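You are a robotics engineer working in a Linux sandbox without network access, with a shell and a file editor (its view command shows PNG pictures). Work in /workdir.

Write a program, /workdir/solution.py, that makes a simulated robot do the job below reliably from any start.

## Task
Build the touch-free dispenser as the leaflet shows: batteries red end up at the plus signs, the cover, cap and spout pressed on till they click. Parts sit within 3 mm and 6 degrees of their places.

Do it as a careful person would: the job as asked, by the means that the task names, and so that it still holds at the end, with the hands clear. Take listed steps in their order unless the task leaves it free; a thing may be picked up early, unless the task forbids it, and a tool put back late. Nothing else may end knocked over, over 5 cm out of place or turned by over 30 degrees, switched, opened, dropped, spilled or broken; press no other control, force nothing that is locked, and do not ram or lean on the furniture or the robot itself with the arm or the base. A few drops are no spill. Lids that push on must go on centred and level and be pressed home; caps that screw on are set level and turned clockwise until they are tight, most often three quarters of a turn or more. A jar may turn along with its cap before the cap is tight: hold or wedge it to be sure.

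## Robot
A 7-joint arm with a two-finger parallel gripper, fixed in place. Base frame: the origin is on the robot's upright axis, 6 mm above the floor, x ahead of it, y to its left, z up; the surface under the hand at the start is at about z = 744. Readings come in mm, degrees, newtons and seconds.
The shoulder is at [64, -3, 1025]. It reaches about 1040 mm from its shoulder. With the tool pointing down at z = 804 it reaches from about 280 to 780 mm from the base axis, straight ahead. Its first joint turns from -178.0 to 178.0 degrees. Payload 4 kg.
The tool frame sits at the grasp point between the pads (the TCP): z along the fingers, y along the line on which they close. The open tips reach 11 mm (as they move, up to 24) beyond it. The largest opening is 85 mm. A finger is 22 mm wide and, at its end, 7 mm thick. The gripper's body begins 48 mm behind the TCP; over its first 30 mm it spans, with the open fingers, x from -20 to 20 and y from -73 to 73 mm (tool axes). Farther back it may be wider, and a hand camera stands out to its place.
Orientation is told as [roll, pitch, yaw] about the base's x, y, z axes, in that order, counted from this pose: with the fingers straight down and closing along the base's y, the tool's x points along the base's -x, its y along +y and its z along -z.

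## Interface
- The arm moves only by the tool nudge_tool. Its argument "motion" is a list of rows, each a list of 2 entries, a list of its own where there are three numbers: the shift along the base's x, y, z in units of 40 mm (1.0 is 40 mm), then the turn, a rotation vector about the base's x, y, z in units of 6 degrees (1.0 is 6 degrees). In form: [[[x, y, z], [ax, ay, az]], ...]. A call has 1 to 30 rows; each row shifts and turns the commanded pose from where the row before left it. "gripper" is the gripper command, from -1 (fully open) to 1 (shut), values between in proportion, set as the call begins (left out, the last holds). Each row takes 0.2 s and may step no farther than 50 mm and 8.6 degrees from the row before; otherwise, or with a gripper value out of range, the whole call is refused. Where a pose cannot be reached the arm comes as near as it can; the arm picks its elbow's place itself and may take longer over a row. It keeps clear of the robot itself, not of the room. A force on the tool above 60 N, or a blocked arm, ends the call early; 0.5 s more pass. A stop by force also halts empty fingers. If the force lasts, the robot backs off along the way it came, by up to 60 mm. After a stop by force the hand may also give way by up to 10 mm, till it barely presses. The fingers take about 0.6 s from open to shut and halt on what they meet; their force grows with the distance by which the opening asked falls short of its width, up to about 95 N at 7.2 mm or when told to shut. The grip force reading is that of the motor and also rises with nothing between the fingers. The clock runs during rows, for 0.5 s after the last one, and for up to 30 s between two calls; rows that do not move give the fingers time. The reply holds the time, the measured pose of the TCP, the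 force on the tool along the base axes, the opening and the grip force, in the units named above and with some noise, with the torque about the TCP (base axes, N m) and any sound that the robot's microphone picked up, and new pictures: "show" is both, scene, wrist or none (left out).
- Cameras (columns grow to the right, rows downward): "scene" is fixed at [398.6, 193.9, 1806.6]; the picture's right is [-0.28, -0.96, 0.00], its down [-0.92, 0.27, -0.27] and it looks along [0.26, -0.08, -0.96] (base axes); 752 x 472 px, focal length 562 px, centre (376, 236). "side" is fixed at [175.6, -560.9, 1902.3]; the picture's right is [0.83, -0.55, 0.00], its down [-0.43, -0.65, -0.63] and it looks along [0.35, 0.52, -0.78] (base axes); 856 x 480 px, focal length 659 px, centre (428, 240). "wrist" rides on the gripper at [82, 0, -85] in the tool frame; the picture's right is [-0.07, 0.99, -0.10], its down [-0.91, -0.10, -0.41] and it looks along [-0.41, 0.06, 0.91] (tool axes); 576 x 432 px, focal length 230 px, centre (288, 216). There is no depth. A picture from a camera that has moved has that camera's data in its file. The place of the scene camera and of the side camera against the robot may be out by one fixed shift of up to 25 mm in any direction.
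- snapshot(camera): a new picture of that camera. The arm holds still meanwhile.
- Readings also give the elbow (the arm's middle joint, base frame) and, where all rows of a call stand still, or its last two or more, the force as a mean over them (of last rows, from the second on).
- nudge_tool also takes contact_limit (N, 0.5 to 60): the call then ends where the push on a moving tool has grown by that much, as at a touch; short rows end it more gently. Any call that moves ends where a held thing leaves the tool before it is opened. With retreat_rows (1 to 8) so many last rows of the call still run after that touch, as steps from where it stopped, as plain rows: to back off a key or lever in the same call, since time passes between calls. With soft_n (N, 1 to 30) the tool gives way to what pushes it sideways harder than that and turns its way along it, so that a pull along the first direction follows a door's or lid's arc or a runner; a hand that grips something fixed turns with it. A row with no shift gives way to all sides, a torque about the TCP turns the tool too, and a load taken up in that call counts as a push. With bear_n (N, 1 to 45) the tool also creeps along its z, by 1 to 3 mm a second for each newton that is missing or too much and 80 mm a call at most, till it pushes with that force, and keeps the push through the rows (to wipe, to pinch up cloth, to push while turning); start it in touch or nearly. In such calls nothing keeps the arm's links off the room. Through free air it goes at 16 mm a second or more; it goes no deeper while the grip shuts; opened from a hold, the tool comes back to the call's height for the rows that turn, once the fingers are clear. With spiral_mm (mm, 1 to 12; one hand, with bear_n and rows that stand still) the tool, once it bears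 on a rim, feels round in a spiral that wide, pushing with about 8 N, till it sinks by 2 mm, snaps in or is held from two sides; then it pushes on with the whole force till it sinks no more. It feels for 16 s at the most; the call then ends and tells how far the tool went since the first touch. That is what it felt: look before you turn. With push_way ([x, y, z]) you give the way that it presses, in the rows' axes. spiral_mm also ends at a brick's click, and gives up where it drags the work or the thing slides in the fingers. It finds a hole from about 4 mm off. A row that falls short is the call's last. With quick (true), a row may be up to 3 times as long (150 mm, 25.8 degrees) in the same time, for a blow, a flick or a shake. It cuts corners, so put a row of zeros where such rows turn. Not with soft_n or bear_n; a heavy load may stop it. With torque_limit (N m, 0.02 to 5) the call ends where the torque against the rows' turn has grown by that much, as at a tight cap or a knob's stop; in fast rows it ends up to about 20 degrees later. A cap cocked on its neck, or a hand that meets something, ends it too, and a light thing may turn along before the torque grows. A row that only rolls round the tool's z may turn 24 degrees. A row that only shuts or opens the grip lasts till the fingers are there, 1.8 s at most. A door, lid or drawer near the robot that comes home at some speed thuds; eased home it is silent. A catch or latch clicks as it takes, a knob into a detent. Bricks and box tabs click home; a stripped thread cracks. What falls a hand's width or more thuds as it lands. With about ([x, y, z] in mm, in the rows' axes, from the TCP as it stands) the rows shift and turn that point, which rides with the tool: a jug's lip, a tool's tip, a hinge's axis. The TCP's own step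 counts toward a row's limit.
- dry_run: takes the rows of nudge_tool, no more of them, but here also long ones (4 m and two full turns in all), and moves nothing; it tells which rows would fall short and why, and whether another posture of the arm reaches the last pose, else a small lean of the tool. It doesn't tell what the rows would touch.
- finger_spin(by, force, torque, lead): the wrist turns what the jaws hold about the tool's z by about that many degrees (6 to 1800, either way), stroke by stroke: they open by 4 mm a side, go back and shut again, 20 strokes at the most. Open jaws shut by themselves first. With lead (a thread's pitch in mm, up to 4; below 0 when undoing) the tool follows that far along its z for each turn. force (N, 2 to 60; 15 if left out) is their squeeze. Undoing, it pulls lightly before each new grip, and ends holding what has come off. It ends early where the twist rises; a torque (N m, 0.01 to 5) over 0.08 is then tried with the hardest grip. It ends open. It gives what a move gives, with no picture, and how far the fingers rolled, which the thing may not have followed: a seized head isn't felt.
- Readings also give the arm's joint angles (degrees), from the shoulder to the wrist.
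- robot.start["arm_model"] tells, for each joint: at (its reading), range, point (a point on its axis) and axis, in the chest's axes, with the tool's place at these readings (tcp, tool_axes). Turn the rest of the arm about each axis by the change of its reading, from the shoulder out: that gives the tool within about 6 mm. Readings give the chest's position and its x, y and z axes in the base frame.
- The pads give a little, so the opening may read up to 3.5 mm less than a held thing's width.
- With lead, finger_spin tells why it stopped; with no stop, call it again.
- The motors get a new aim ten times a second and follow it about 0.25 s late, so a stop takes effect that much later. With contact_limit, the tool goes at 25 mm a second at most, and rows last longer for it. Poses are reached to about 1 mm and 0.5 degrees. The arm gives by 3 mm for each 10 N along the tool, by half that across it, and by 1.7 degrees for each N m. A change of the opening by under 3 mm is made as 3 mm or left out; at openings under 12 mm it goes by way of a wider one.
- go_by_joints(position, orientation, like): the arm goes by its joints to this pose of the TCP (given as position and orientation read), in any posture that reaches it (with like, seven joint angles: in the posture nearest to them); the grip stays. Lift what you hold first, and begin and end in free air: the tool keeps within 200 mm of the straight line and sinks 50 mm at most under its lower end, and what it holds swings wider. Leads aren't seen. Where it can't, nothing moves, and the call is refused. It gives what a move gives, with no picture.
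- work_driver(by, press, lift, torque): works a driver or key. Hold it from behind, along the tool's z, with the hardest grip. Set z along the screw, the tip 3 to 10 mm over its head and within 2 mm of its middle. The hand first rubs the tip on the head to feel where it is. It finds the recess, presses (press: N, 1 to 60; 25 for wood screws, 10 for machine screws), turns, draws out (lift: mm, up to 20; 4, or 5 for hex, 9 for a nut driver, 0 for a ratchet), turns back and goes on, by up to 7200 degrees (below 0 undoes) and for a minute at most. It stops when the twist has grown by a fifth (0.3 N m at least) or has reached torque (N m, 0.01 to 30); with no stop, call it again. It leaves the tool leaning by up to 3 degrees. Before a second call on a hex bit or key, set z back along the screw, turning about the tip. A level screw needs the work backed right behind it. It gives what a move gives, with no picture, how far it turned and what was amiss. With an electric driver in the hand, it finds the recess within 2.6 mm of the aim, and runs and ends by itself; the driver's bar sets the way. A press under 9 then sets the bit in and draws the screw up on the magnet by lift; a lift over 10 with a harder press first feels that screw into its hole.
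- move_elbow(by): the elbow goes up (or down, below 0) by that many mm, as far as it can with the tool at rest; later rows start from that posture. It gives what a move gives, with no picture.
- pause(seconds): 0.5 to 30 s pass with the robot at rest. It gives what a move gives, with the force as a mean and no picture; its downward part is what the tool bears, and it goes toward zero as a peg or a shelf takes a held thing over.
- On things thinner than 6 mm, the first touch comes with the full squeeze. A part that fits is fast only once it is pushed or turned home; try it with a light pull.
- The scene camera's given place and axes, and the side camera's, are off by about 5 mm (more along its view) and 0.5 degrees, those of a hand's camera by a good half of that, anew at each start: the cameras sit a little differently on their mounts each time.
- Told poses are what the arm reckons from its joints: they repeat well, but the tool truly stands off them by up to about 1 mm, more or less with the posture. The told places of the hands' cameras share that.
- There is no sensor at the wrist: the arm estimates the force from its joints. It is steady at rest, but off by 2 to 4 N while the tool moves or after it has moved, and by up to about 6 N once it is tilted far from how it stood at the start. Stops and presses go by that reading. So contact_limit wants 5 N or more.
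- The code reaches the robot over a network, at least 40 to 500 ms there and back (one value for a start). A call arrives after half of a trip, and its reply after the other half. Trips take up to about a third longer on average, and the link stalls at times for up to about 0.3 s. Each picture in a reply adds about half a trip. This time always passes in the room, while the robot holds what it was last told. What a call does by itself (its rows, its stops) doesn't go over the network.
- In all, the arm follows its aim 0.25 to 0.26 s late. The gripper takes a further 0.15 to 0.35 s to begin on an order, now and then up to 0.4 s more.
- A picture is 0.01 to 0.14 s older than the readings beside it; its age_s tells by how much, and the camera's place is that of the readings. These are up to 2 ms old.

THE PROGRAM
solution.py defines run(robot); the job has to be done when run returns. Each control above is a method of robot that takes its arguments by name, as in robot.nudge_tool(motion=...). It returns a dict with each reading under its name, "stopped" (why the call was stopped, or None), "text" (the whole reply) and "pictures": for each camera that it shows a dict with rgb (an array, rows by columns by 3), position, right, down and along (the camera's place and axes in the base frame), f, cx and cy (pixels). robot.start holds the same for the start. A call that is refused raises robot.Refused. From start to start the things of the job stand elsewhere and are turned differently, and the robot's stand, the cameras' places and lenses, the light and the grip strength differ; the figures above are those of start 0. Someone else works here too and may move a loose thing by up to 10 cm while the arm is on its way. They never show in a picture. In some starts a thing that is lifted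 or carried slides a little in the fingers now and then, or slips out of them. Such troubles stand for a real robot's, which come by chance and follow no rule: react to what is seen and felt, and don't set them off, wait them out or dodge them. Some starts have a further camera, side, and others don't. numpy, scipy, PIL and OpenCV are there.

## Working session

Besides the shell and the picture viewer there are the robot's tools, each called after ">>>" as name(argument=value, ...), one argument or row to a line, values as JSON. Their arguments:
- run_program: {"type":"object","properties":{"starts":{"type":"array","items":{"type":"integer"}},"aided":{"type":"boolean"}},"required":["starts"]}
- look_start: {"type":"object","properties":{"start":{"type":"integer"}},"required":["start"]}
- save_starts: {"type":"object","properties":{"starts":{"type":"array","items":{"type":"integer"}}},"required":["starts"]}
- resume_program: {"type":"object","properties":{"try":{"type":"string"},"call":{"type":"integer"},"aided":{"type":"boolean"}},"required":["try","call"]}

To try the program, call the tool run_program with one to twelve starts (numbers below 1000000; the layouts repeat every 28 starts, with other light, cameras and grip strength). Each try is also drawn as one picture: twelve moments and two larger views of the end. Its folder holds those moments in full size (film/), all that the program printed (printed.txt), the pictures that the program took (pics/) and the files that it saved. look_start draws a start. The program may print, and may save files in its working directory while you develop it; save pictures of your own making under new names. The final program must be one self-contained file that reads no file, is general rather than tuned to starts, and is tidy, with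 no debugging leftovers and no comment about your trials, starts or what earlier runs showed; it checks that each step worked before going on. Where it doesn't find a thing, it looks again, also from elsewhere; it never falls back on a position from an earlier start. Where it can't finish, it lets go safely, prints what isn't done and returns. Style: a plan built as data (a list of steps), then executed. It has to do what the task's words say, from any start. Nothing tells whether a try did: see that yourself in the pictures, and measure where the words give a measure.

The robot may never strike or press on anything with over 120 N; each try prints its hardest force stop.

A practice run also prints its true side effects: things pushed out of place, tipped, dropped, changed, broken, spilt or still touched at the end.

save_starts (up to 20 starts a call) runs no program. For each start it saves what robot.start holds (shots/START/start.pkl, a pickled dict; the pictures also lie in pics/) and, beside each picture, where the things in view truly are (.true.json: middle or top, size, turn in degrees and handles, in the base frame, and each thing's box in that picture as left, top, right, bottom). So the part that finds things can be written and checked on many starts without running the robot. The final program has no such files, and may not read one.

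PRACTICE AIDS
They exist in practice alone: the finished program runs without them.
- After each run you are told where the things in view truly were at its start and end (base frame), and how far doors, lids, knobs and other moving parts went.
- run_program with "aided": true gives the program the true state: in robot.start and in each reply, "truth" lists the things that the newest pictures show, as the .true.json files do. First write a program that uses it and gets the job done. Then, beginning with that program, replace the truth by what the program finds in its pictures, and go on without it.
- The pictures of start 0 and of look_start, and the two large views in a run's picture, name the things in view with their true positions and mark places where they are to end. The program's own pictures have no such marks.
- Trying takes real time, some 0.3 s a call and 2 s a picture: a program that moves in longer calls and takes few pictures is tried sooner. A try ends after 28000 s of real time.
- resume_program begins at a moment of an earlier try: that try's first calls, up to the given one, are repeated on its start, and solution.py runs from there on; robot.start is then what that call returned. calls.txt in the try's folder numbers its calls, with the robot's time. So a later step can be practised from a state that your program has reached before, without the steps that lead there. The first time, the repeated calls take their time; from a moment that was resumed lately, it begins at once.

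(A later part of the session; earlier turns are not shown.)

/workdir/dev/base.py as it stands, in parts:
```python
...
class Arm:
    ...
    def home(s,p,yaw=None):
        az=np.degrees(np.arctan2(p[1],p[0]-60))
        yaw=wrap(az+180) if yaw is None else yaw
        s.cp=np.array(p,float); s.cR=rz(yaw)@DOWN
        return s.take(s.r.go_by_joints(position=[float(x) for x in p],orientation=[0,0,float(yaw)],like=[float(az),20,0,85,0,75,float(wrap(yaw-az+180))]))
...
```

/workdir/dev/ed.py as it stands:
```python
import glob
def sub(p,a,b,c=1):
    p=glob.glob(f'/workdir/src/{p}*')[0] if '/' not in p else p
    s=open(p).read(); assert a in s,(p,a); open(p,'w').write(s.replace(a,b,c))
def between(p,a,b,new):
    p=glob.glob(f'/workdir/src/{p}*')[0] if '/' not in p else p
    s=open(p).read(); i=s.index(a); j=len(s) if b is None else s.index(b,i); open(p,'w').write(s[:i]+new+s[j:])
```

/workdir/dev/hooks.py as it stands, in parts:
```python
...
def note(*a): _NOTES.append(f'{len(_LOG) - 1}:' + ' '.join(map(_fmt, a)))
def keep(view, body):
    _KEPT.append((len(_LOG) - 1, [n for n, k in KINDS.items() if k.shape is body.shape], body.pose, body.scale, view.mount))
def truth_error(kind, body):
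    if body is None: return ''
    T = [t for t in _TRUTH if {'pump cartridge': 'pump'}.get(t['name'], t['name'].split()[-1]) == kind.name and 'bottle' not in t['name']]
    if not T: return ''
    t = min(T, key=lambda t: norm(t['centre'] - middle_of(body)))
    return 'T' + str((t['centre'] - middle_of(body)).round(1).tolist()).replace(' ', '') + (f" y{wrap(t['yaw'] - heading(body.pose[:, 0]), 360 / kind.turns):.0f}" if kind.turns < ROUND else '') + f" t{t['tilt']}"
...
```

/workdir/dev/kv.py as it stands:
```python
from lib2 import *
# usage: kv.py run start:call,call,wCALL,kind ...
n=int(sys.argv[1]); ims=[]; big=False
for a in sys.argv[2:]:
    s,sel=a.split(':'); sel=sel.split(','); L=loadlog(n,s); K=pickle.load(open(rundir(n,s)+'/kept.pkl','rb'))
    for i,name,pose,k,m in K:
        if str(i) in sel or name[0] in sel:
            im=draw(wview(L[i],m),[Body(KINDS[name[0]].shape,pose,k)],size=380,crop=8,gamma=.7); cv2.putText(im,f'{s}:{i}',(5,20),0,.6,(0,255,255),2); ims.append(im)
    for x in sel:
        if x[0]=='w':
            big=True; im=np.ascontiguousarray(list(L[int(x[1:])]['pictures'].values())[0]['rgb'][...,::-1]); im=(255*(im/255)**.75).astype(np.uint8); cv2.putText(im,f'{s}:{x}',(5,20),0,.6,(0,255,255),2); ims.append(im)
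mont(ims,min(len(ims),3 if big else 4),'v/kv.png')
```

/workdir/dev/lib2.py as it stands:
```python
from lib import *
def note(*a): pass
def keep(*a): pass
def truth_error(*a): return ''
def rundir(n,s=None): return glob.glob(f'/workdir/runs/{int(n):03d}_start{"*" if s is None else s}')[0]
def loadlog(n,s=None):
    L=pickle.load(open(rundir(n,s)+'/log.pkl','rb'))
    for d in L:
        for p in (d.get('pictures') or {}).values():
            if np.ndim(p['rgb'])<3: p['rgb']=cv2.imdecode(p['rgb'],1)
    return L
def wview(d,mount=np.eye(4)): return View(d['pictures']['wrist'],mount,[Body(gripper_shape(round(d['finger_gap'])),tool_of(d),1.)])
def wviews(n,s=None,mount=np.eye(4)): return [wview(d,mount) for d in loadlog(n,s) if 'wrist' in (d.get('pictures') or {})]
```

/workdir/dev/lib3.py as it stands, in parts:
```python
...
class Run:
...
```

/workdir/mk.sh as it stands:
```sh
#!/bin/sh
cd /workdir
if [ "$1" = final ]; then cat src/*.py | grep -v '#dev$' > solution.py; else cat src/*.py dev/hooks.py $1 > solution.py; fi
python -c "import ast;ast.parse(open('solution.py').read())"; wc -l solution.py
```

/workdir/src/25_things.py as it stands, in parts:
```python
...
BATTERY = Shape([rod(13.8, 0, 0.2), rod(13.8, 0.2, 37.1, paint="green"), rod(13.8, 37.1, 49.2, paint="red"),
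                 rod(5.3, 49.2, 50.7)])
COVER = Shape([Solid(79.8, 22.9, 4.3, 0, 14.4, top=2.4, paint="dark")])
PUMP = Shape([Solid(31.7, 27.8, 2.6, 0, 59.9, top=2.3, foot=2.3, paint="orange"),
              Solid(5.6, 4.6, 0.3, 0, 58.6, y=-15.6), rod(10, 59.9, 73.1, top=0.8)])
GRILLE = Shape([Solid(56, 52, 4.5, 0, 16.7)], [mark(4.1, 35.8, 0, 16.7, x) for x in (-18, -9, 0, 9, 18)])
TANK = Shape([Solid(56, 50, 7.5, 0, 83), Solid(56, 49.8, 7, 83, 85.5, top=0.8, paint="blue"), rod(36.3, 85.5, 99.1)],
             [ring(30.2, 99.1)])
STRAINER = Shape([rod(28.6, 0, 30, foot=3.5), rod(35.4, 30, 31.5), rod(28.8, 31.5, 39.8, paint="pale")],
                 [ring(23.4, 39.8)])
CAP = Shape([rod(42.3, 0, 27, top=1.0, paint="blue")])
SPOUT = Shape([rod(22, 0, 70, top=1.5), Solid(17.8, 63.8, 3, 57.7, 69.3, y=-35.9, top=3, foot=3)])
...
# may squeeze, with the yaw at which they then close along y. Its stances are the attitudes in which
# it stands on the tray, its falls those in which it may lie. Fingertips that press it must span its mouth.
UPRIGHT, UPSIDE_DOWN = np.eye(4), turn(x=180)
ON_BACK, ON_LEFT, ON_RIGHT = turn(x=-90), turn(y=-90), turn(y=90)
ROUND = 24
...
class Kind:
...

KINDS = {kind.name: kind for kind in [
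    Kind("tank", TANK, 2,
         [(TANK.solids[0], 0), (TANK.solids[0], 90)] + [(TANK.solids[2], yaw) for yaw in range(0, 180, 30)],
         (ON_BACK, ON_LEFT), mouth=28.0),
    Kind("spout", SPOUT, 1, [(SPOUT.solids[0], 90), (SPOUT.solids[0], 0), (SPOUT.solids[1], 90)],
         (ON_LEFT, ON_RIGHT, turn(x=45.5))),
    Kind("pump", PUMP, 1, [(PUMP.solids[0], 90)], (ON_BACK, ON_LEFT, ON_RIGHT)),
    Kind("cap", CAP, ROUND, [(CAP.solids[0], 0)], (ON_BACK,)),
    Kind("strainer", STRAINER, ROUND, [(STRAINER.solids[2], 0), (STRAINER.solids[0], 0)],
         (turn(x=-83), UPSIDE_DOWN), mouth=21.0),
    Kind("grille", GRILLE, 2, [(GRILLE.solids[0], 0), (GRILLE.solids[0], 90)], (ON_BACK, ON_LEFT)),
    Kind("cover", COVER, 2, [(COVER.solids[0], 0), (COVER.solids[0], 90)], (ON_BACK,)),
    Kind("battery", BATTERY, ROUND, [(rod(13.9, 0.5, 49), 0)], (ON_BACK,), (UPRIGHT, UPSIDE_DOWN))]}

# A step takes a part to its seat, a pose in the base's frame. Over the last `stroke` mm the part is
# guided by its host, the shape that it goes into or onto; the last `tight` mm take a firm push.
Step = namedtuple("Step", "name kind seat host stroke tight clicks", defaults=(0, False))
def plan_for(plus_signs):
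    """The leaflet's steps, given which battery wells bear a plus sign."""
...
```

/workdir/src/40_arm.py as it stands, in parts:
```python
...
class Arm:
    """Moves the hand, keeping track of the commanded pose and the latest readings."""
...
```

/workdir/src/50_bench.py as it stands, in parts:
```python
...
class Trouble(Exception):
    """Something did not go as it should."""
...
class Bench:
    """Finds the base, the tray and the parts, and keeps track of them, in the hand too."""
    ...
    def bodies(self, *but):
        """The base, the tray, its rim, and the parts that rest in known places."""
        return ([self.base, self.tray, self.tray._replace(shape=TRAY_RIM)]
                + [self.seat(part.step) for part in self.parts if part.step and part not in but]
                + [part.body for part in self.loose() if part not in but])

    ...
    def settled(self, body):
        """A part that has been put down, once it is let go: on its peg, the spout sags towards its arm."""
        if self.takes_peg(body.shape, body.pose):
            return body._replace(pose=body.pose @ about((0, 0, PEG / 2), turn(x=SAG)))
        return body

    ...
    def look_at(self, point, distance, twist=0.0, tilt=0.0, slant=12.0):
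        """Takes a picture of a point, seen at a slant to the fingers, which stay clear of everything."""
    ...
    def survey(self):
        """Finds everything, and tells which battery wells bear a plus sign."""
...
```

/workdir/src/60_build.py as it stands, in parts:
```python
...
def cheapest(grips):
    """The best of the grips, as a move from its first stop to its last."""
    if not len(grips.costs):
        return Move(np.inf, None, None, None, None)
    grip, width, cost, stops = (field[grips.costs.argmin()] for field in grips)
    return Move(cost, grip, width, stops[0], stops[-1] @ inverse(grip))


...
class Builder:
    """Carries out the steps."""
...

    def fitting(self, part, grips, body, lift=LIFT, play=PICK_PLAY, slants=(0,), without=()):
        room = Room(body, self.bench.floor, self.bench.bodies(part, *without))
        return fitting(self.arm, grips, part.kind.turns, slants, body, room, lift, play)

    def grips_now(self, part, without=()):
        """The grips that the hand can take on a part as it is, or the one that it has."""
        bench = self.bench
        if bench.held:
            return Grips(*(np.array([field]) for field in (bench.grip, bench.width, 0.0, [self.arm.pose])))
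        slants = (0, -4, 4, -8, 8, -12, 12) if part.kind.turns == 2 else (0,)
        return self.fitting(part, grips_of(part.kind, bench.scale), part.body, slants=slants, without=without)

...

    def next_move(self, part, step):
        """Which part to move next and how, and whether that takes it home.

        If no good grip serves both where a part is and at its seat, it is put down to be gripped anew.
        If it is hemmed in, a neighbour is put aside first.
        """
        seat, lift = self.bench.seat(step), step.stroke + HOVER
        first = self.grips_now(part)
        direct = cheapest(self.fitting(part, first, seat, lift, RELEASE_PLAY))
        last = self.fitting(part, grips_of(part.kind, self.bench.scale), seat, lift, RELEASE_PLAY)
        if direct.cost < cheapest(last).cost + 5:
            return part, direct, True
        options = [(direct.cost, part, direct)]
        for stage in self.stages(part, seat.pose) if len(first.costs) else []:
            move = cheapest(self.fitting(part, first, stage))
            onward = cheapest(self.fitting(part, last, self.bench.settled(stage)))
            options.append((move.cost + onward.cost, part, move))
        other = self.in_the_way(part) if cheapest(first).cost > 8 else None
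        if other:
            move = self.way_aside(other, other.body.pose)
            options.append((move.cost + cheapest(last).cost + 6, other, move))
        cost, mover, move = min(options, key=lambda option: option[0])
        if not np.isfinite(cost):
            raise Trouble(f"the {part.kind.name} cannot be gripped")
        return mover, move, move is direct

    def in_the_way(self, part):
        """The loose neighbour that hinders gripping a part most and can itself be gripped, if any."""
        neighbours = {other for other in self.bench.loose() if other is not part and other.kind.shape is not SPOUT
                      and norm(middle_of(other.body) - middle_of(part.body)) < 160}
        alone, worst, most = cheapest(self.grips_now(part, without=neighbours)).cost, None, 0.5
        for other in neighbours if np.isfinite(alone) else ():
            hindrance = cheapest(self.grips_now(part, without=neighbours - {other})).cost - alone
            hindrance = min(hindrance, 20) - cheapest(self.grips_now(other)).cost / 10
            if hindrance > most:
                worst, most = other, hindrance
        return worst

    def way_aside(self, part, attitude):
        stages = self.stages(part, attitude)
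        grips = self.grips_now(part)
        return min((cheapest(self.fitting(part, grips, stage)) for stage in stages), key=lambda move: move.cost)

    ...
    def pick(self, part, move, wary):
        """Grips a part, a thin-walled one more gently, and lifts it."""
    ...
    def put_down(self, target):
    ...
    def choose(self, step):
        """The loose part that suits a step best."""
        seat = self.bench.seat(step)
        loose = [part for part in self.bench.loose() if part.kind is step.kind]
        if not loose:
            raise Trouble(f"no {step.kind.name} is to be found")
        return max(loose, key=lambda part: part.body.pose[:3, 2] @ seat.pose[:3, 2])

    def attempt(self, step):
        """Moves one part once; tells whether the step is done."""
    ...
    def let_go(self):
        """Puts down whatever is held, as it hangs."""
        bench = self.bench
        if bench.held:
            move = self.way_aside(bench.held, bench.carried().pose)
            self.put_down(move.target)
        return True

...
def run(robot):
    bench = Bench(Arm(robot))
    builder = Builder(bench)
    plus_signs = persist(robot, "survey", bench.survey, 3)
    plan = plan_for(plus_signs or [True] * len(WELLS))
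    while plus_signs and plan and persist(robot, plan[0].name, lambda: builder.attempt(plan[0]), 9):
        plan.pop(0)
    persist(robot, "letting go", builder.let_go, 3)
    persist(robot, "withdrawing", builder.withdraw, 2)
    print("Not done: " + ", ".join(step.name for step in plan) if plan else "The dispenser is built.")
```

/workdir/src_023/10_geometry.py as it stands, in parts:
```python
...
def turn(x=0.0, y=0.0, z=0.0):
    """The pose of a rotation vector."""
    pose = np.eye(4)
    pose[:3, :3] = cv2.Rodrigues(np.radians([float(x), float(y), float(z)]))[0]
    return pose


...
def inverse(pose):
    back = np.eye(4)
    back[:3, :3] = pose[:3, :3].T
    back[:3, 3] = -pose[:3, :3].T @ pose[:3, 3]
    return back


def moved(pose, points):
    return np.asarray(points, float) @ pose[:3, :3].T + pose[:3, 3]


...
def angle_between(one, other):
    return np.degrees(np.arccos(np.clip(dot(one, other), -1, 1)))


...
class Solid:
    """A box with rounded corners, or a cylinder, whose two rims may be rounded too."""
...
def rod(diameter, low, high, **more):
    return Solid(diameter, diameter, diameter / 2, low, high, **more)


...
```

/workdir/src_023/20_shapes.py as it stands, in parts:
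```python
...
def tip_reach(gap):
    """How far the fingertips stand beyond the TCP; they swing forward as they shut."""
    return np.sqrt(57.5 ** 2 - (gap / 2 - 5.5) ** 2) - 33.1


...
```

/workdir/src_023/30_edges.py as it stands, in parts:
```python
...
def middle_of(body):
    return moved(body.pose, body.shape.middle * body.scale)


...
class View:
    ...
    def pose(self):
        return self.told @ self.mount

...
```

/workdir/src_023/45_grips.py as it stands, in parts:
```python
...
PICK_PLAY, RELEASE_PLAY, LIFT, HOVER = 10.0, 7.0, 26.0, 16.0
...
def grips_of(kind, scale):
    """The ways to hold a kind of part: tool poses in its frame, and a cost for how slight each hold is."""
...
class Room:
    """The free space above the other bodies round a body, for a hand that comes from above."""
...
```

```bash
cd /workdir && export OMP_NUM_THREADS=1 PYTHONPATH=$PYTHONPATH:dev && cat > /tmp/a.py <<'E'
from lib3 import *
r=Run(26,12)
for i in list(range(277,290))+list(range(300,316)):
    x=r.L[i]
    T=[t for t in x.get('truth',[]) if 'spout' in t['name']]
    c=x.get('call')
    print(i,round(x['t'],1),c[0],len(c[1].get('motion',[])),c[1].get('gripper'),c[1].get('show'),x['position'],x['finger_gap'],x['gripper_force'],x['wrist_force'],x.get('heard'),[(t['centre'],t['yaw'],t['tilt']) for t in T])
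E
python /tmp/a.py; python dev/kv.py 26 12:w277,w285,w287,w302,w311,w313
```

```text
277 1113.5 nudge_tool 1 None wrist [617.3, 130.9, 961.6] 33.7 0.2 [0.5, -0.2, 1.3] None [([595.0, 132.0, 881.0], -93.0, 6)]
278 1116.6 nudge_tool 11 None none [623.4, 129.8, 906.6] 33.7 0.1 [0.4, -0.4, 1.2] None [([595.0, 132.0, 881.0], -93.0, 6)]
279 1117.8 nudge_tool 1 0.5534986642891715 none [623.4, 129.8, 906.9] 23.3 21.7 [0.6, 0.1, 1.2] None [([595.0, 132.0, 881.0], -93.0, 6)]
280 1118.8 nudge_tool 1 0.6287927819362302 none [623.4, 129.8, 906.9] 23.3 38.4 [0.9, 0.0, 0.8] None [([595.0, 132.0, 881.0], -93.0, 6)]
281 1120.2 nudge_tool 5 None none [622.8, 129.8, 933.1] 13.3 0.1 [1.4, 0.5, 0.3] None [([406.0, 148.0, 825.0], -105.0, 56)]
282 1121.9 nudge_tool 3 None none [622.8, 129.8, 963.5] 16.3 0.0 [0.0, 0.3, 0.0] None [([360.0, 107.0, 769.0], 30.0, 90)]
283 1123.7 nudge_tool 1 -1.0 none [622.8, 129.9, 963.5] 85.1 0.1 [0.0, 0.3, 0.0] None [([360.0, 107.0, 769.0], 30.0, 90)]
284 1127.5 nudge_tool 16 None none [584.4, 365.3, 956.3] 85.1 0.1 [0.3, 0.5, 0.6] None [([360.0, 107.0, 769.0], 30.0, 90)]
285 1128.3 nudge_tool 1 None wrist [584.6, 365.1, 956.7] 85.1 0.0 [0.4, 0.5, 0.5] None [([360.0, 107.0, 769.0], 30.0, 90)]
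286 1132.0 nudge_tool 15 None none [595.0, 334.4, 1006.5] 85.1 0.1 [0.3, 0.7, 0.0] None [([360.0, 107.0, 769.0], 30.0, 90)]
287 1132.7 nudge_tool 1 None wrist [594.8, 334.6, 1006.3] 85.1 0.1 [0.3, 0.7, 0.1] None [([360.0, 107.0, 769.0], 30.0, 90)]
288 1136.4 nudge_tool 15 None none [619.1, 318.5, 956.4] 85.1 0.1 [0.3, 0.4, 1.7] None [([360.0, 107.0, 769.0], 30.0, 90)]
289 1137.2 nudge_tool 1 None wrist [619.0, 318.5, 956.9] 85.1 0.0 [0.3, 0.4, 1.8] None [([360.0, 107.0, 769.0], 30.0, 90)]
300 1205.0 nudge_tool 1 0.2123221937009362 none [396.9, 100.2, 955.5] 33.7 0.2 [1.0, -0.2, -0.2] None [([360.0, 107.0, 769.0], 30.0, 90)]
301 1207.2 nudge_tool 8 None none [397.0, 99.5, 838.9] 33.7 0.1 [0.5, 0.9, 0.2] None [([360.0, 107.0, 769.0], 30.0, 90)]
302 1208.0 nudge_tool 1 None wrist [396.8, 99.6, 838.8] 33.7 0.1 [0.5, 0.9, -0.1] None [([360.0, 107.0, 769.0], 30.0, 90)]
303 1211.3 nudge_tool 13 None none [382.8, 129.5, 785.6] 33.7 0.2 [0.2, 0.5, 0.7] None [([360.0, 107.0, 769.0], 30.0, 90)]
304 1212.5 nudge_tool 1 0.5534986642891715 none [382.8, 129.3, 785.6] 22.9 21.5 [0.2, 0.6, 0.8] None [([361.0, 108.0, 769.0], 30.0, 90)]
305 1213.6 nudge_tool 1 0.6287927819362302 none [382.8, 129.3, 785.6] 22.9 38.2 [0.3, 0.5, 0.7] None [([361.0, 108.0, 769.0], 30.0, 90)]
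306 1215.2 nudge_tool 5 None none [382.8, 129.4, 811.9] 22.9 38.5 [0.4, 0.7, -0.1] None [([361.0, 108.0, 795.0], 30.0, 90)]
307 1217.7 nudge_tool 30 None none [386.1, 131.5, 963.5] 15.9 0.0 [0.5, 1.5, 0.0] thud [([332.0, 176.0, 795.0], 100.0, 179)]
308 1218.5 nudge_tool 1 None none [386.0, 131.5, 963.5] 15.9 0.0 [0.6, 1.4, 0.0] None [([332.0, 176.0, 795.0], 100.0, 179)]
309 1220.3 nudge_tool 1 -1.0 none [386.0, 131.5, 963.6] 85.1 0.1 [0.5, 1.5, 0.0] None [([332.0, 176.0, 795.0], 100.0, 179)]
310 1224.5 nudge_tool 18 None none [584.2, 364.7, 956.8] 85.1 0.0 [-0.7, 0.1, -0.5] None [([332.0, 176.0, 795.0], 100.0, 179)]
311 1225.3 nudge_tool 1 None wrist [584.2, 364.6, 957.3] 85.1 0.2 [-0.5, 0.2, -0.6] None [([332.0, 176.0, 795.0], 100.0, 179)]
312 1228.9 nudge_tool 15 None none [595.0, 334.6, 1006.1] 85.1 0.0 [1.2, 1.1, -0.3] None [([332.0, 176.0, 795.0], 100.0, 179)]
313 1229.7 nudge_tool 1 None wrist [594.9, 334.8, 1005.8] 85.1 0.0 [1.2, 1.1, -0.3] None [([332.0, 176.0, 795.0], 100.0, 179)]
314 1233.4 nudge_tool 15 None none [619.3, 318.6, 957.1] 85.1 0.0 [0.1, -0.1, 1.9] None [([332.0, 176.0, 795.0], 100.0, 179)]
315 1234.2 nudge_tool 1 None wrist [619.3, 318.7, 957.2] 85.1 0.0 [0.0, -0.1, 1.9] None [([332.0, 176.0, 795.0], 100.0, 179)]
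```

View /workdir/v/kv.png

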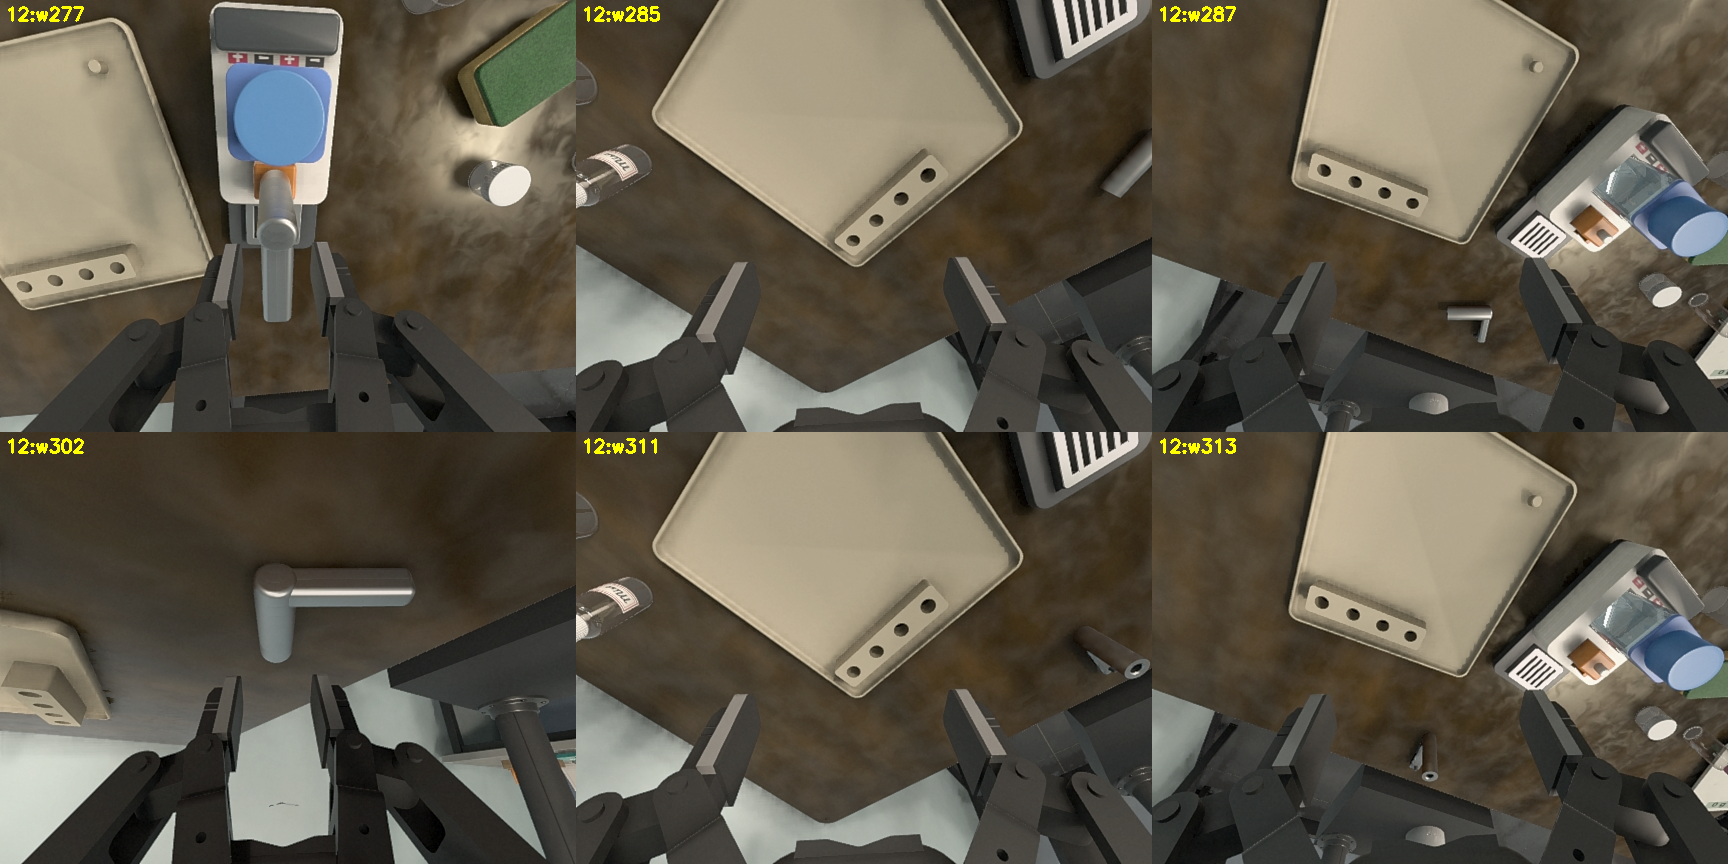

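```bash
cd /workdir && ls runs | wc -l && for d in runs/0{0,1,2}*; do n=$(grep -c ' lift ' $d/notes.txt 2>/dev/null); s=$(grep -c 'not in the fingers\|slipped' $d/notes.txt 2>/dev/null); l=$(grep -c SLID $d/notes.txt 2>/dev/null); echo -n "$(basename $d):$n/$s/$l  "; done; echo; grep -B4 -A4 'TROUBLE.*not in the fingers' runs/01[0-9]*/notes.txt runs/023*/notes.txt | cut -c6-170 | head -90
```

```text
61
003_start0://  004_start0://  005_start0://  006_start0://  007_start0://  009_start0://  010_start0://  011_start1://  011_start12://  011_start14://  011_start2://  011_start3://  011_start4://  011_start5://  011_start8://  012_start0:0/0/0  013_start0:0/0/0  013_start1:0/1/0  013_start13:0/0/0  013_start15:0/0/0  014_start1://  015_start15://  016_start1:0/1/13  016_start13:0/0/5  016_start15:0/0/13  016_start2:0/0/2  016_start21:0/0/4  016_start23:0/0/3  016_start5:0/0/1  016_start8:0/0/4  017_start11:4/0/1  017_start13:4/1/1  017_start2:12/1/2  017_start23:3/0/2  017_start5:4/0/1  017_start8:12/0/1  018_start11:12/0/0  018_start13:11/0/0  018_start16:12/0/0  018_start23:14/0/0  018_start5:13/0/2  018_start7:11/0/1  019_start5://  020_start5://  021_start5://  022_start5://  023_start10:12/0/0  023_start12:11/0/0  023_start14:11/0/1  023_start17:11/0/0  023_start18:11/0/0  023_start19:12/0/0  023_start20:13/1/0  023_start22:11/0/1  023_start3:12/0/0  023_start4:12/0/1  023_start6:11/0/0  023_start9:11/0/2  024_start12:0/0/0  025_start12:0/0/0  026_start12:7/2/0  
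013_start1/notes.txt-142: look 0.83 [-0.13 -0.24 -0.10] T[-0.2,-0.1,2.2] y1 t0
013_start1/notes.txt-143: down [-0.53 0.51 -0.09] None
013_start1/notes.txt-144: grip -0.06 17.20 [-0.29 -0.40 0.19]
013_start1/notes.txt-147: held 0.34 [0.07 0.12 0.18] [-0.09 0.10 -0.01] T[-0.8,0.2,7.5] y-0 t5 53.90
013_start1/notes.txt:147:TROUBLE the grille is not in the fingers None
013_start1/notes.txt-147:cpu 38.83

016_start1/notes.txt-214: held 0.08 0.18 [-0.14 0.11 -0.05] [-0.01 -0.05 0.01] T[-96.2,-129.4,-219.7] y46 t0 46.50
016_start1/notes.txt-216: held 0.29 0.39 [0.03 0.02 -0.03] [-0.09 -0.16 0.03] T[-93.1,-116.7,-219.8] y-53 t0 46.50
016_start1/notes.txt-216:spot [475.28 176.18 751.21] 83.79 85.41
016_start1/notes.txt-216:== grille grille 0.35 False lean 1.14 w 54.07 t 515.00
016_start1/notes.txt:217:TROUBLE the grille is not in the fingers
016_start1/notes.txt-225:seek grille 0.59 T[-164.4,-288.9,-3.7] y13 t0
016_start1/notes.txt-232:seek grille 0.89 T[1.0,-0.4,-0.7] y1 t0
016_start1/notes.txt-232:== grille grille 3.03 True lean 0.29 w 58.23 t 561.30
016_start1/notes.txt-234: look 0.82 [0.57 -0.38 -0.03] T[0.5,-0.0,-0.6] y1 t0

017_start13/notes.txt-261: look 0.53 [0.26 0.48 -0.01] T[0.2,-1.8,-8.6] t180
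017_start13/notes.txt-262: down [-0.17 -0.89 -0.39] False
017_start13/notes.txt-263: grip -4.30 0.00 [-0.08 0.46 -0.20]
017_start13/notes.txt-264: grip -7.20 0.00 [-0.15 0.50 -0.07]
017_start13/notes.txt:264:TROUBLE the battery is not in the fingers
017_start13/notes.txt-272:seek battery 0.24 T[113.9,-292.9,13.6] t0
017_start13/notes.txt-279:seek battery 0.19 T[-20.8,173.1,-39.1] t180
017_start13/notes.txt-285:seek battery 0.17 T[95.6,-202.8,-39.0] t0
017_start13/notes.txt-291:seek battery 0.24 T[104.0,-322.1,17.6] t0

017_start2/notes.txt-93: down [-0.04 -0.68 0.08] False
017_start2/notes.txt-94: grip -0.29 27.30 [0.74 0.68 0.60]
017_start2/notes.txt-95: grip -0.29 44.50 [0.44 0.50 2.22]
017_start2/notes.txt-96: lift [0.00 0.00 0.30]
017_start2/notes.txt:96:TROUBLE the battery is not in the fingers
017_start2/notes.txt-104:seek battery 0.94 T[0.3,0.2,-0.5] t0
017_start2/notes.txt-104:== battery 3 battery 4.34 True lean 0.71 w 13.79 t 235.30
017_start2/notes.txt-107: look 0.92 [0.92 0.70 0.01] T[-0.6,-0.5,-0.6] t0
017_start2/notes.txt-110: look 0.84 [-0.31 0.16 0.02] T[-0.3,-0.6,-0.6] t0

023_start20/notes.txt-213: down [-0.20 -0.15 -0.76] False
023_start20/notes.txt-214: grip -0.19 34.80 [0.00 -0.22 0.34]
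023_start20/notes.txt-215: grip -0.19 60.40 [0.27 -0.48 -0.07]
023_start20/notes.txt-216: lift [-0.80 2.70 -1.40]
023_start20/notes.txt:217:TROUBLE the grille is not in the fingers
023_start20/notes.txt-225:seek grille 0.70 T[-184.0,-148.7,-2.3] y-73 t0
023_start20/notes.txt-225:== grille grille 2.65 True lean 1.61 w 55.29 t 497.50
023_start20/notes.txt-227: look 0.58 [-0.91 0.79 0.02] T[-183.1,-149.5,-2.3] y-73 t0
023_start20/notes.txt-230: look 0.48 [0.04 -0.40 -0.01] T[-183.2,-149.1,-2.3] y-72 t0
```

```bash
cd /workdir && cp -r src src_026 && export OMP_NUM_THREADS=1 PYTHONPATH=$PYTHONPATH:dev && cat > /tmp/e.py <<'E'
from ed import *
# ---- kinds
between('25','KINDS = {','# A step takes','''KINDS = {kind.name: kind for kind in [
    Kind("tank", TANK, 2,
         [(TANK.solids[0], 0), (TANK.solids[0], 90)] + [(TANK.solids[2], yaw) for yaw in range(0, 180, 30)],
         (ON_BACK, ON_LEFT)),
    Kind("spout", SPOUT, 1, [(SPOUT.solids[0], 90), (SPOUT.solids[0], 0), (SPOUT.solids[1], 90)],
         (ON_LEFT, ON_RIGHT, turn(x=45.5), UPSIDE_DOWN)),
    Kind("pump", PUMP, 1, [(PUMP.solids[0], 90), (Solid(5.6, 31.8, 2.8, 0, 58.6, y=-2), 0)],
         (ON_BACK, ON_LEFT, ON_RIGHT, turn(x=90) @ turn(z=20), turn(x=90) @ turn(z=-20))),
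    Kind("cap", CAP, ROUND, [(CAP.solids[0], 0)], (ON_BACK, UPSIDE_DOWN)),
    Kind("strainer", STRAINER, ROUND, [(STRAINER.solids[2], 0), (STRAINER.solids[0], 0)],
         (turn(x=-83), UPSIDE_DOWN), mouth=21.0),
    Kind("grille", GRILLE, 2, [(GRILLE.solids[0], 0), (GRILLE.solids[0], 90)], (ON_BACK, ON_LEFT, UPSIDE_DOWN)),
    Kind("cover", COVER, 2, [(COVER.solids[0], 0), (COVER.solids[0], 90)], (ON_LEFT, ON_BACK, UPSIDE_DOWN)),
    Kind("battery", BATTERY, ROUND, [(rod(13.9, 0.5, 49), 0)], (ON_BACK,), (UPRIGHT, UPSIDE_DOWN))]}

''')
sub('25','''# it stands on the tray, its falls those in which it may lie. Fingertips that press it must span its mouth.''',
'''# it stands on the tray, its falls those in which it may lie; it is turned over by way of the first fall.
# Fingertips that press it must span its mouth.''')
# ---- planner
between('60','    def fitting(self, part','    def grips_now','''    def fitting(self, part, grips, body, lift=LIFT, play=PICK_PLAY, slants=(0,), without=(), turns=None):
        room = Room(body, self.bench.floor, self.bench.bodies(part, *without))
        return fitting(self.arm, grips, turns or part.kind.turns, slants, body, room, lift, play)

''')
between('60','    def next_move','    def in_the_way','''    def by_way_of(self, stages, part, first, onward):
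        """The best move to a stage with one of the first grips, counting the onward grip from there too."""
        moves = [cheapest(self.fitting(part, first, stage)) for stage in stages]
        more = [cheapest(self.fitting(part, onward, self.bench.settled(stage))).cost for stage in stages]
        return min((move._replace(cost=move.cost + cost) for move, cost in zip(moves, more)),
                   key=lambda move: move.cost)

    def next_move(self, part, step):
        """Which part to move next and how, and whether that takes it home.

        If no good grip serves both where a part is and at its seat, it is stood up elsewhere to be gripped anew,
        or first laid on its side there. If it is hemmed in, a neighbour is put aside.
        """
        seat, lift, every = self.bench.seat(step), step.stroke + HOVER, grips_of(part.kind, self.bench.scale)
        first = self.grips_now(part)
        direct = cheapest(self.fitting(part, first, seat, lift, RELEASE_PLAY))
        last = self.fitting(part, every, seat, lift, RELEASE_PLAY)
        detour = cheapest(last).cost + 5
        if direct.cost < detour:
            return part, direct, True
        options = [(direct.cost, part, direct)]
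        if len(first.costs):
            stages = self.stages(part, seat.pose)
            move = self.by_way_of(stages, part, first, last)
            options.append((move.cost, part, move))
            if move.cost > 20 and angle_between(part.body.pose[:3, 2], seat.pose[:3, 2]) > 30:
                righting = self.fitting(part, every, stages[0], turns=12)
                move = self.by_way_of(self.stages(part, part.kind.falls[0]), part, first, righting)
                options.append((move.cost + detour, part, move))
        other = self.in_the_way(part) if cheapest(first).cost > 8 else None
        if other:
            move = self.way_aside(other, other.body.pose)
            options.append((move.cost + detour, other, move))
        cost, mover, move = min(options, key=lambda option: option[0])
        if not np.isfinite(cost):
            raise Trouble(f"the {part.kind.name} cannot be gripped")
        return mover, move, move is direct

''')
sub('60','builder.attempt(plan[0]), 9)','builder.attempt(plan[0]), 12)')
E
python /tmp/e.py && cat > dev/t_flip.py <<'E'
def _run(robot):
    bench = Bench(Arm(robot)); builder = Builder(bench)
    plan = plan_for(bench.survey())
    for name in ("cover", "grille", "cap", "strainer", "spout"):
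        step = next(s for s in plan if s.name == name)
        part = builder.choose(step); every = grips_of(part.kind, bench.scale)
        try:
            goal = builder.stages(part, UPSIDE_DOWN)
            righting = builder.fitting(part, every, goal[0], turns=12)
            move = builder.by_way_of(builder.stages(part, part.kind.falls[0]), part, builder.grips_now(part), righting)
            note('== FLIP1', name, move.cost, False)
            if not np.isfinite(move.cost): continue
            builder.pick(part, move, False); builder.put_down(move.target)
            move = builder.way_aside(part, UPSIDE_DOWN)
            note('== FLIP2', name, move.cost, False)
            if not np.isfinite(move.cost): continue
            builder.pick(part, move, False); builder.put_down(move.target)
            for twist in (-70, 0, 70):
                v = bench.look_at(middle_of(part.body), 170, twist); keep(v, part.body)
            note('FLIPPED', truth_error(part.kind, part.body))
        except Trouble as t:
            note('TROUBLE', t); builder.let_go()
E
./mk.sh dev/t_flip.py
```

```text
1749 solution.py
```

>>> run_program(
  starts=[12],
  aided=true,
)

```text
start 12: the program ran to its end; ended at 453 s after 150 calls; force stops 0; side effects: none; picture: runs/027_start12/film.png
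truly, at the start (base frame, mm): dispenser base middle [639.0, 129.0, 789.0], turned -95.0 degrees; battery middle [508.0, 419.0, 789.0], turned 23.0 degrees; battery middle [513.0, 384.0, 789.0], turned 68.0 degrees; battery middle [519.0, 348.0, 789.0], turned 103.0 degrees; battery middle [524.0, 312.0, 789.0], turned 81.0 degrees; drip grille middle [674.0, 345.0, 771.0], turned 156.0 degrees; pump cartridge middle [585.0, 326.0, 801.0], turned 71.0 degrees; soap tank middle [674.0, 440.0, 815.0], turned -164.0 degrees; tank strainer middle [537.0, 244.0, 783.0], turned -175.0 degrees; battery cover middle [588.0, 409.0, 770.0], turned 158.0 degrees; tank cap middle [596.0, 271.0, 776.0], turned 118.0 degrees; dispenser spout middle [690.0, 275.0, 798.0], turned -81.0 degrees; jar lid middle [594.0, -114.0, 787.0], turned 31.0 degrees; bottle cap middle [611.0, -228.0, 839.0], turned -95.0 degrees; travel jar middle [594.0, -114.0, 774.0], turned 31.0 degrees; medium travel bottle middle [611.0, -228.0, 801.0], turned -95.0 degrees
truly, at the end (base frame, mm): dispenser base middle [639.0, 129.0, 789.0], turned -95.0 degrees; battery middle [508.0, 419.0, 789.0], turned 23.0 degrees; battery middle [513.0, 384.0, 789.0], turned 68.0 degrees; battery middle [519.0, 348.0, 789.0], turned 103.0 degrees; battery middle [524.0, 312.0, 789.0], turned 81.0 degrees; drip grille middle [674.0, 345.0, 771.0], turned 156.0 degrees; pump cartridge middle [585.0, 326.0, 801.0], turned 71.0 degrees; soap tank middle [674.0, 440.0, 815.0], turned -164.0 degrees; tank strainer middle [537.0, 245.0, 783.0], turned -175.0 degrees; battery cover middle [402.0, 172.0, 766.0], turned 89.0 degrees; tank cap middle [487.0, 220.0, 780.0], turned -143.0 degrees; dispenser spout middle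 [301.0, 224.0, 795.0], turned 26.0 degrees; dispenser parts tray middle [610.0, 349.0, 772.0], turned -82.0 degrees; jar lid middle [594.0, -114.0, 787.0], turned 31.0 degrees; travel jar middle [594.0, -114.0, 774.0], turned 31.0 degrees
truly, parts that move: white spray button slides from 0 (shut) to 5 (open) mm: -0 at the start, -0 to -0 on the way, -0 at the end; blue spray button slides from 0 (shut) to 5 (open) mm: -0 at the start, -0 to -0 on the way, -0 at the end
```

```bash
cd /workdir && export OMP_NUM_THREADS=1 PYTHONPATH=$PYTHONPATH:dev && grep -v 'seek\| grip \| lift ' runs/027_start12/notes.txt | cut -c1-150; python - <<'E'
import pickle
K=pickle.load(open('runs/027_start12/kept.pkl','rb')); print([(k[0],k[1][0]) for k in K])
E
```

```text
13:calib [0.81 -0.04 -1.65] [675.73 125.49 757.05] 1.07 [0.97 0.88 0.87 0.99 0.94] [758.00]
13:signs [0.73 0.00 0.71 0.00]
23:spot [371.99 291.62 757.05] 101.23 103.38
27:spot [371.99 293.62 757.05] 100.36 103.10
27:== FLIP1 cover 25.12 False
29: look 0.82 [0.46 -0.19 -0.01] T[-0.4,-0.1,0.2] y-0 t0 
32: look 0.77 [0.06 -0.20 -0.09] T[-0.5,0.1,0.2] y-0 t0 
33: down [0.56 -1.06 -0.71] False
39: held 0.86 [0.10 -0.23 -0.04] [0.04 -0.04 0.19] T[-0.7,0.9,0.7] y-8 t90 24.40
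48:spot [403.99 171.62 757.05] 100.11 92.55
48:== FLIP2 cover 15.55 False
51: look 0.96 [1.41 -0.52 0.03] T[-1.8,0.7,0.5] y-86 t90 
54: look 0.92 [-0.07 -0.05 0.34] T[-1.7,0.8,0.2] y-43 t90 
55: down [0.88 0.23 -0.25] False
62: held 0.88 [0.16 0.04 -0.00] [-0.02 0.00 0.29] T[0.0,0.9,1.5] y0 t180 24.40
72:FLIPPED T[-0.5,0.9,1.5] y0 t179
76:spot [387.99 23.62 757.05] 100.15 99.45
80:spot [385.99 23.62 757.05] 101.23 99.58
80:== FLIP1 grille inf False
84:spot [395.99 23.62 757.05] 99.90 99.25
88:spot [395.99 23.62 757.05] 99.90 99.25
88:== FLIP1 cap 24.09 False
91: look 0.84 [0.03 -0.27 -0.01] T[0.0,0.7,0.3] t0 
94: look 0.19 [-0.02 -0.02 0.03] T[0.0,0.7,0.2] t0 HIDDEN
95: down [1.24 -0.39 -0.74] False
100:   >> heard=thud
100:TROUBLE the cap is not in the fingers
104:spot [393.99 23.62 757.05] 99.90 99.25
108:spot [393.99 23.62 757.05] 99.90 99.25
108:== FLIP1 strainer inf False
112:spot [393.99 23.62 757.05] 99.90 99.25
116:spot [387.99 23.62 757.05] 101.23 99.45
116:== FLIP1 spout 20.81 False
119: look 0.80 [-0.20 -1.01 -0.05] T[-0.5,1.6,0.9] y0 t4 
122: look 0.81 [-0.12 0.26 -0.77] T[-0.4,1.3,1.7] y0 t4 
123: down [-0.52 -0.19 -0.01] False
129: held 0.71 [-0.46 -0.10 -0.56] [-0.12 -1.04 -0.31] T[0.4,0.9,-0.3] y-11 t90 22.90
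138:spot [321.99 239.62 757.05] 71.89 69.41
138:== FLIP2 spout 11.17 False
141: look 0.80 [0.34 -0.13 -0.02] T[-0.2,1.4,-0.4] y-61 t90 
144: look 0.86 [-0.17 -0.05 -0.78] T[-0.0,1.4,0.4] y24 t90 
145: down [0.57 0.67 0.02] False
150:   >> heard=thud
150:TROUBLE the spout is not in the fingers
150:cpu 78.90
[(39, 'cover'), (62, 'cover'), (68, 'cover'), (70, 'cover'), (72, 'cover'), (129, 'spout')]
```

```bash
cd /workdir && export OMP_NUM_THREADS=1 PYTHONPATH=$PYTHONPATH:dev && cat > dev/tl.py <<'E'
from lib3 import *
r=Run(int(sys.argv[1]),int(sys.argv[2]))
for a in sys.argv[3:]:
  name,lo,hi=a.split(',')
  for i in range(int(lo),int(hi)+1):
    x=r.L[i]
    T=[t for t in x.get('truth',[]) if t['name'].endswith(name) and 'bottle' not in t['name']]
    c=x.get('call')
    print(i,round(x['t'],1),len(c[1].get('motion',[])),x['position'],x['orientation'],x['finger_gap'],x['gripper_force'],x['wrist_force'],x.get('heard') or '',[(t['centre'],t['yaw'],t['tilt']) for t in T][:1])
E
python dev/tl.py 27 12 cap,94,101 spout,144,150; python dev/kv.py 27 12:w68,w70,w91,w94,w102,w144
```

```text
94 291.7 1 [589.9, 290.3, 833.9] [-0.3, -23.3, -75.0] 55.1 0.0 [0.4, 0.7, 0.7]  []
95 294.4 10 [596.7, 272.0, 788.6] [0.2, -23.3, -74.7] 55.1 0.1 [-0.1, 0.4, 0.7]  []
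96 295.6 1 [596.6, 272.2, 788.9] [0.2, -23.3, -74.7] 44.8 25.0 [0.0, 0.4, 0.9]  []
97 297.2 1 [596.6, 272.3, 788.9] [0.2, -23.2, -74.7] 44.8 40.2 [-0.2, 0.5, 0.7]  []
98 298.8 5 [596.1, 272.3, 815.0] [0.2, -23.2, -74.7] 44.8 40.7 [-0.3, 0.0, 0.3]  []
99 305.4 30 [514.3, 132.9, 916.7] [42.1, -7.9, 169.6] 44.8 40.9 [-1.1, 1.0, 0.1]  []
100 310.4 30 [406.4, 35.9, 916.7] [4.6, 65.3, 64.9] 37.7 0.0 [-2.6, 1.4, 0.0] thud [([487.0, 220.0, 780.0], -143.0, 24)]
101 317.1 28 [500.7, 195.2, 1004.7] [0.3, -0.2, 152.7] 37.7 0.0 [0.2, 0.3, 1.2]  [([487.0, 220.0, 780.0], -143.0, 24)]
144 437.4 1 [418.8, -19.0, 829.2] [-0.2, 36.2, -88.7] 33.3 0.0 [0.6, -0.2, 1.3]  [([388.0, 25.0, 769.0], -179.0, 90)]
145 440.4 11 [419.2, 13.4, 785.0] [0.5, 36.2, -87.8] 33.3 0.1 [0.1, -0.8, 1.3]  [([388.0, 25.0, 769.0], -179.0, 90)]
146 441.6 1 [419.2, 13.1, 785.2] [0.5, 36.2, -87.8] 22.9 19.6 [0.5, -1.0, 1.5]  [([389.0, 25.0, 769.0], -178.0, 90)]
147 442.3 1 [419.2, 13.2, 785.2] [0.5, 36.2, -87.8] 22.9 43.7 [0.6, -0.9, 1.4]  [([389.0, 26.0, 769.0], -178.0, 90)]
148 443.9 5 [419.5, 12.4, 810.8] [0.5, 36.1, -87.8] 22.9 44.0 [-0.6, 0.8, 0.3]  [([389.0, 25.0, 794.0], -180.0, 90)]
149 450.5 30 [362.4, 177.8, 935.5] [-22.8, -39.4, -154.8] 22.9 44.0 [-1.5, 0.1, -0.6]  [([343.0, 209.0, 929.0], 8.0, 159)]
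150 453.3 15 [338.3, 208.9, 889.6] [-0.3, -54.1, -179.4] 15.5 0.0 [-1.0, 0.2, 0.1] thud [([312.0, 226.0, 801.0], 22.0, 150)]
```

View /workdir/v/kv.png

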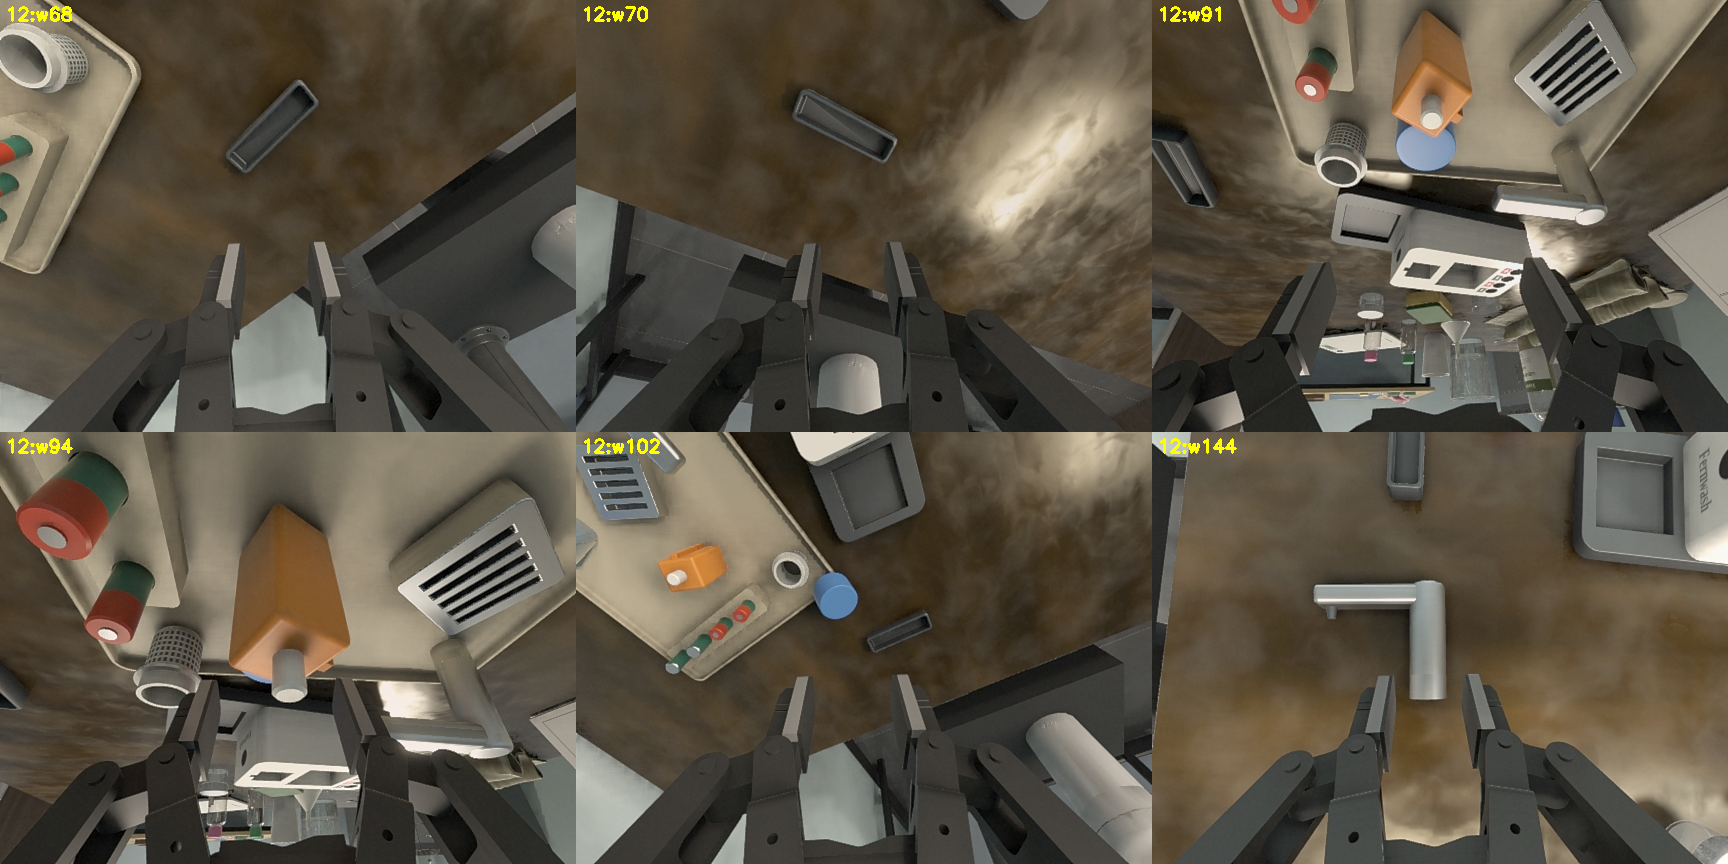

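```bash
cd /workdir && export OMP_NUM_THREADS=1 PYTHONPATH=$PYTHONPATH:dev && cat > /tmp/a.py <<'E'
from lib3 import *
for n,name,calls in ((27,'spout',[125,126,127,128,129,130,131,146,147,148,149]),(26,'spout',[279,280,305,306]),(27,'cover',[35,36,37,38,39,57,58,59,60,61,62])):
    r=Run(n,12)
    for i in calls:
        b=r.bench(i); T=[t for t in r.L[i].get('truth',[]) if name in t['name']]
        if T: print(n,i,r.L[i]['t'],moved(inverse(b.arm.pose),T[0]['centre']).round(1), (inverse(b.grip)[:3,3].round(1), inverse(b.grip)[:3,2].round(2)) if b.held else '')
r=Run(27,12); b=r.bench(99); print('cap',inverse(b.grip).round(2),tip_reach(45))
E
python /tmp/a.py; cat dev/resume.py
```

```text
27 125 390.1 [  2.9 -29.7  20.9] 
27 126 391.7 [  2.8 -30.   20.8] (array([-27.7,   0. ,  45.1]), array([ 0.74,  0.  , -0.67]))
27 127 398.3 [  1.8 -30.6  19.9] (array([-27.7,   0. ,  45.1]), array([ 0.74,  0.  , -0.67]))
27 128 402.1 [  1.5 -30.1  20.2] (array([-27.7,   0. ,  45.1]), array([ 0.74,  0.  , -0.67]))
27 129 402.9 [  1.8 -30.2  20.6] (array([-27.7,   0. ,  45.1]), array([ 0.74,  0.  , -0.67]))
27 130 404.1 [  1.7 -30.9  21. ] (array([-27.4,  -0.5,  45.6]), array([ 0.74,  0.01, -0.67]))
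27 131 406.2 [  2.1 -30.4  20.5] (array([-27.4,  -0.5,  45.6]), array([ 0.74,  0.01, -0.67]))
27 146 441.6 [  1.  -29.9  20.5] 
27 147 442.3 [  1.7 -29.9  21.1] 
27 148 443.9 [  1.2 -30.2  21.4] (array([-30.8,   0. ,  -2.3]), array([0.81, 0.  , 0.59]))
27 149 450.5 [  0.8 -30.6  21.3] (array([-30.8,   0. ,  -2.3]), array([0.81, 0.  , 0.59]))


def resumed(robot, run, call):
    d = f'/workdir/runs/{run}'
    first = _pickle.loads(_FIRST)
    for p in first['pictures'].values(): p['rgb'] = np.zeros((10, 10, 3), np.uint8)
    now = robot.start; robot.start = first
    bench = Bench(Arm(robot)); bench.arm.read(now); bench.arm.aim = bench.arm.pose
    steps = restore(bench, _pickle.loads(_STATE))
    return bench, Builder(bench), steps
def tr(name):
    return [(t['centre'], t['yaw'], t['tilt']) for t in _TRUTH if name in t['name'] and 'bottle' not in t['name']]Traceback (most recent call last):
  File "/tmp/a.py", line 5, in <module>
    b=r.bench(i); T=[t for t in r.L[i].get('truth',[]) if name in t['name']]
  File "/workdir/dev/lib3.py", line 14, in bench
    b=Bench(Arm(s)); s.steps=restore(b,s.S[i]); b.arm.read(s.L[i]); b.arm.aim=b.arm.pose; return b
            ~~~^^^
  File "/workdir/src/40_arm.py", line 31, in __init__
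    scene = View(robot.start["pictures"]["scene"])
                 ~~~~~~~~~~~~~~~~~~~~~~~^^^^^^^^^
KeyError: 'scene'
```

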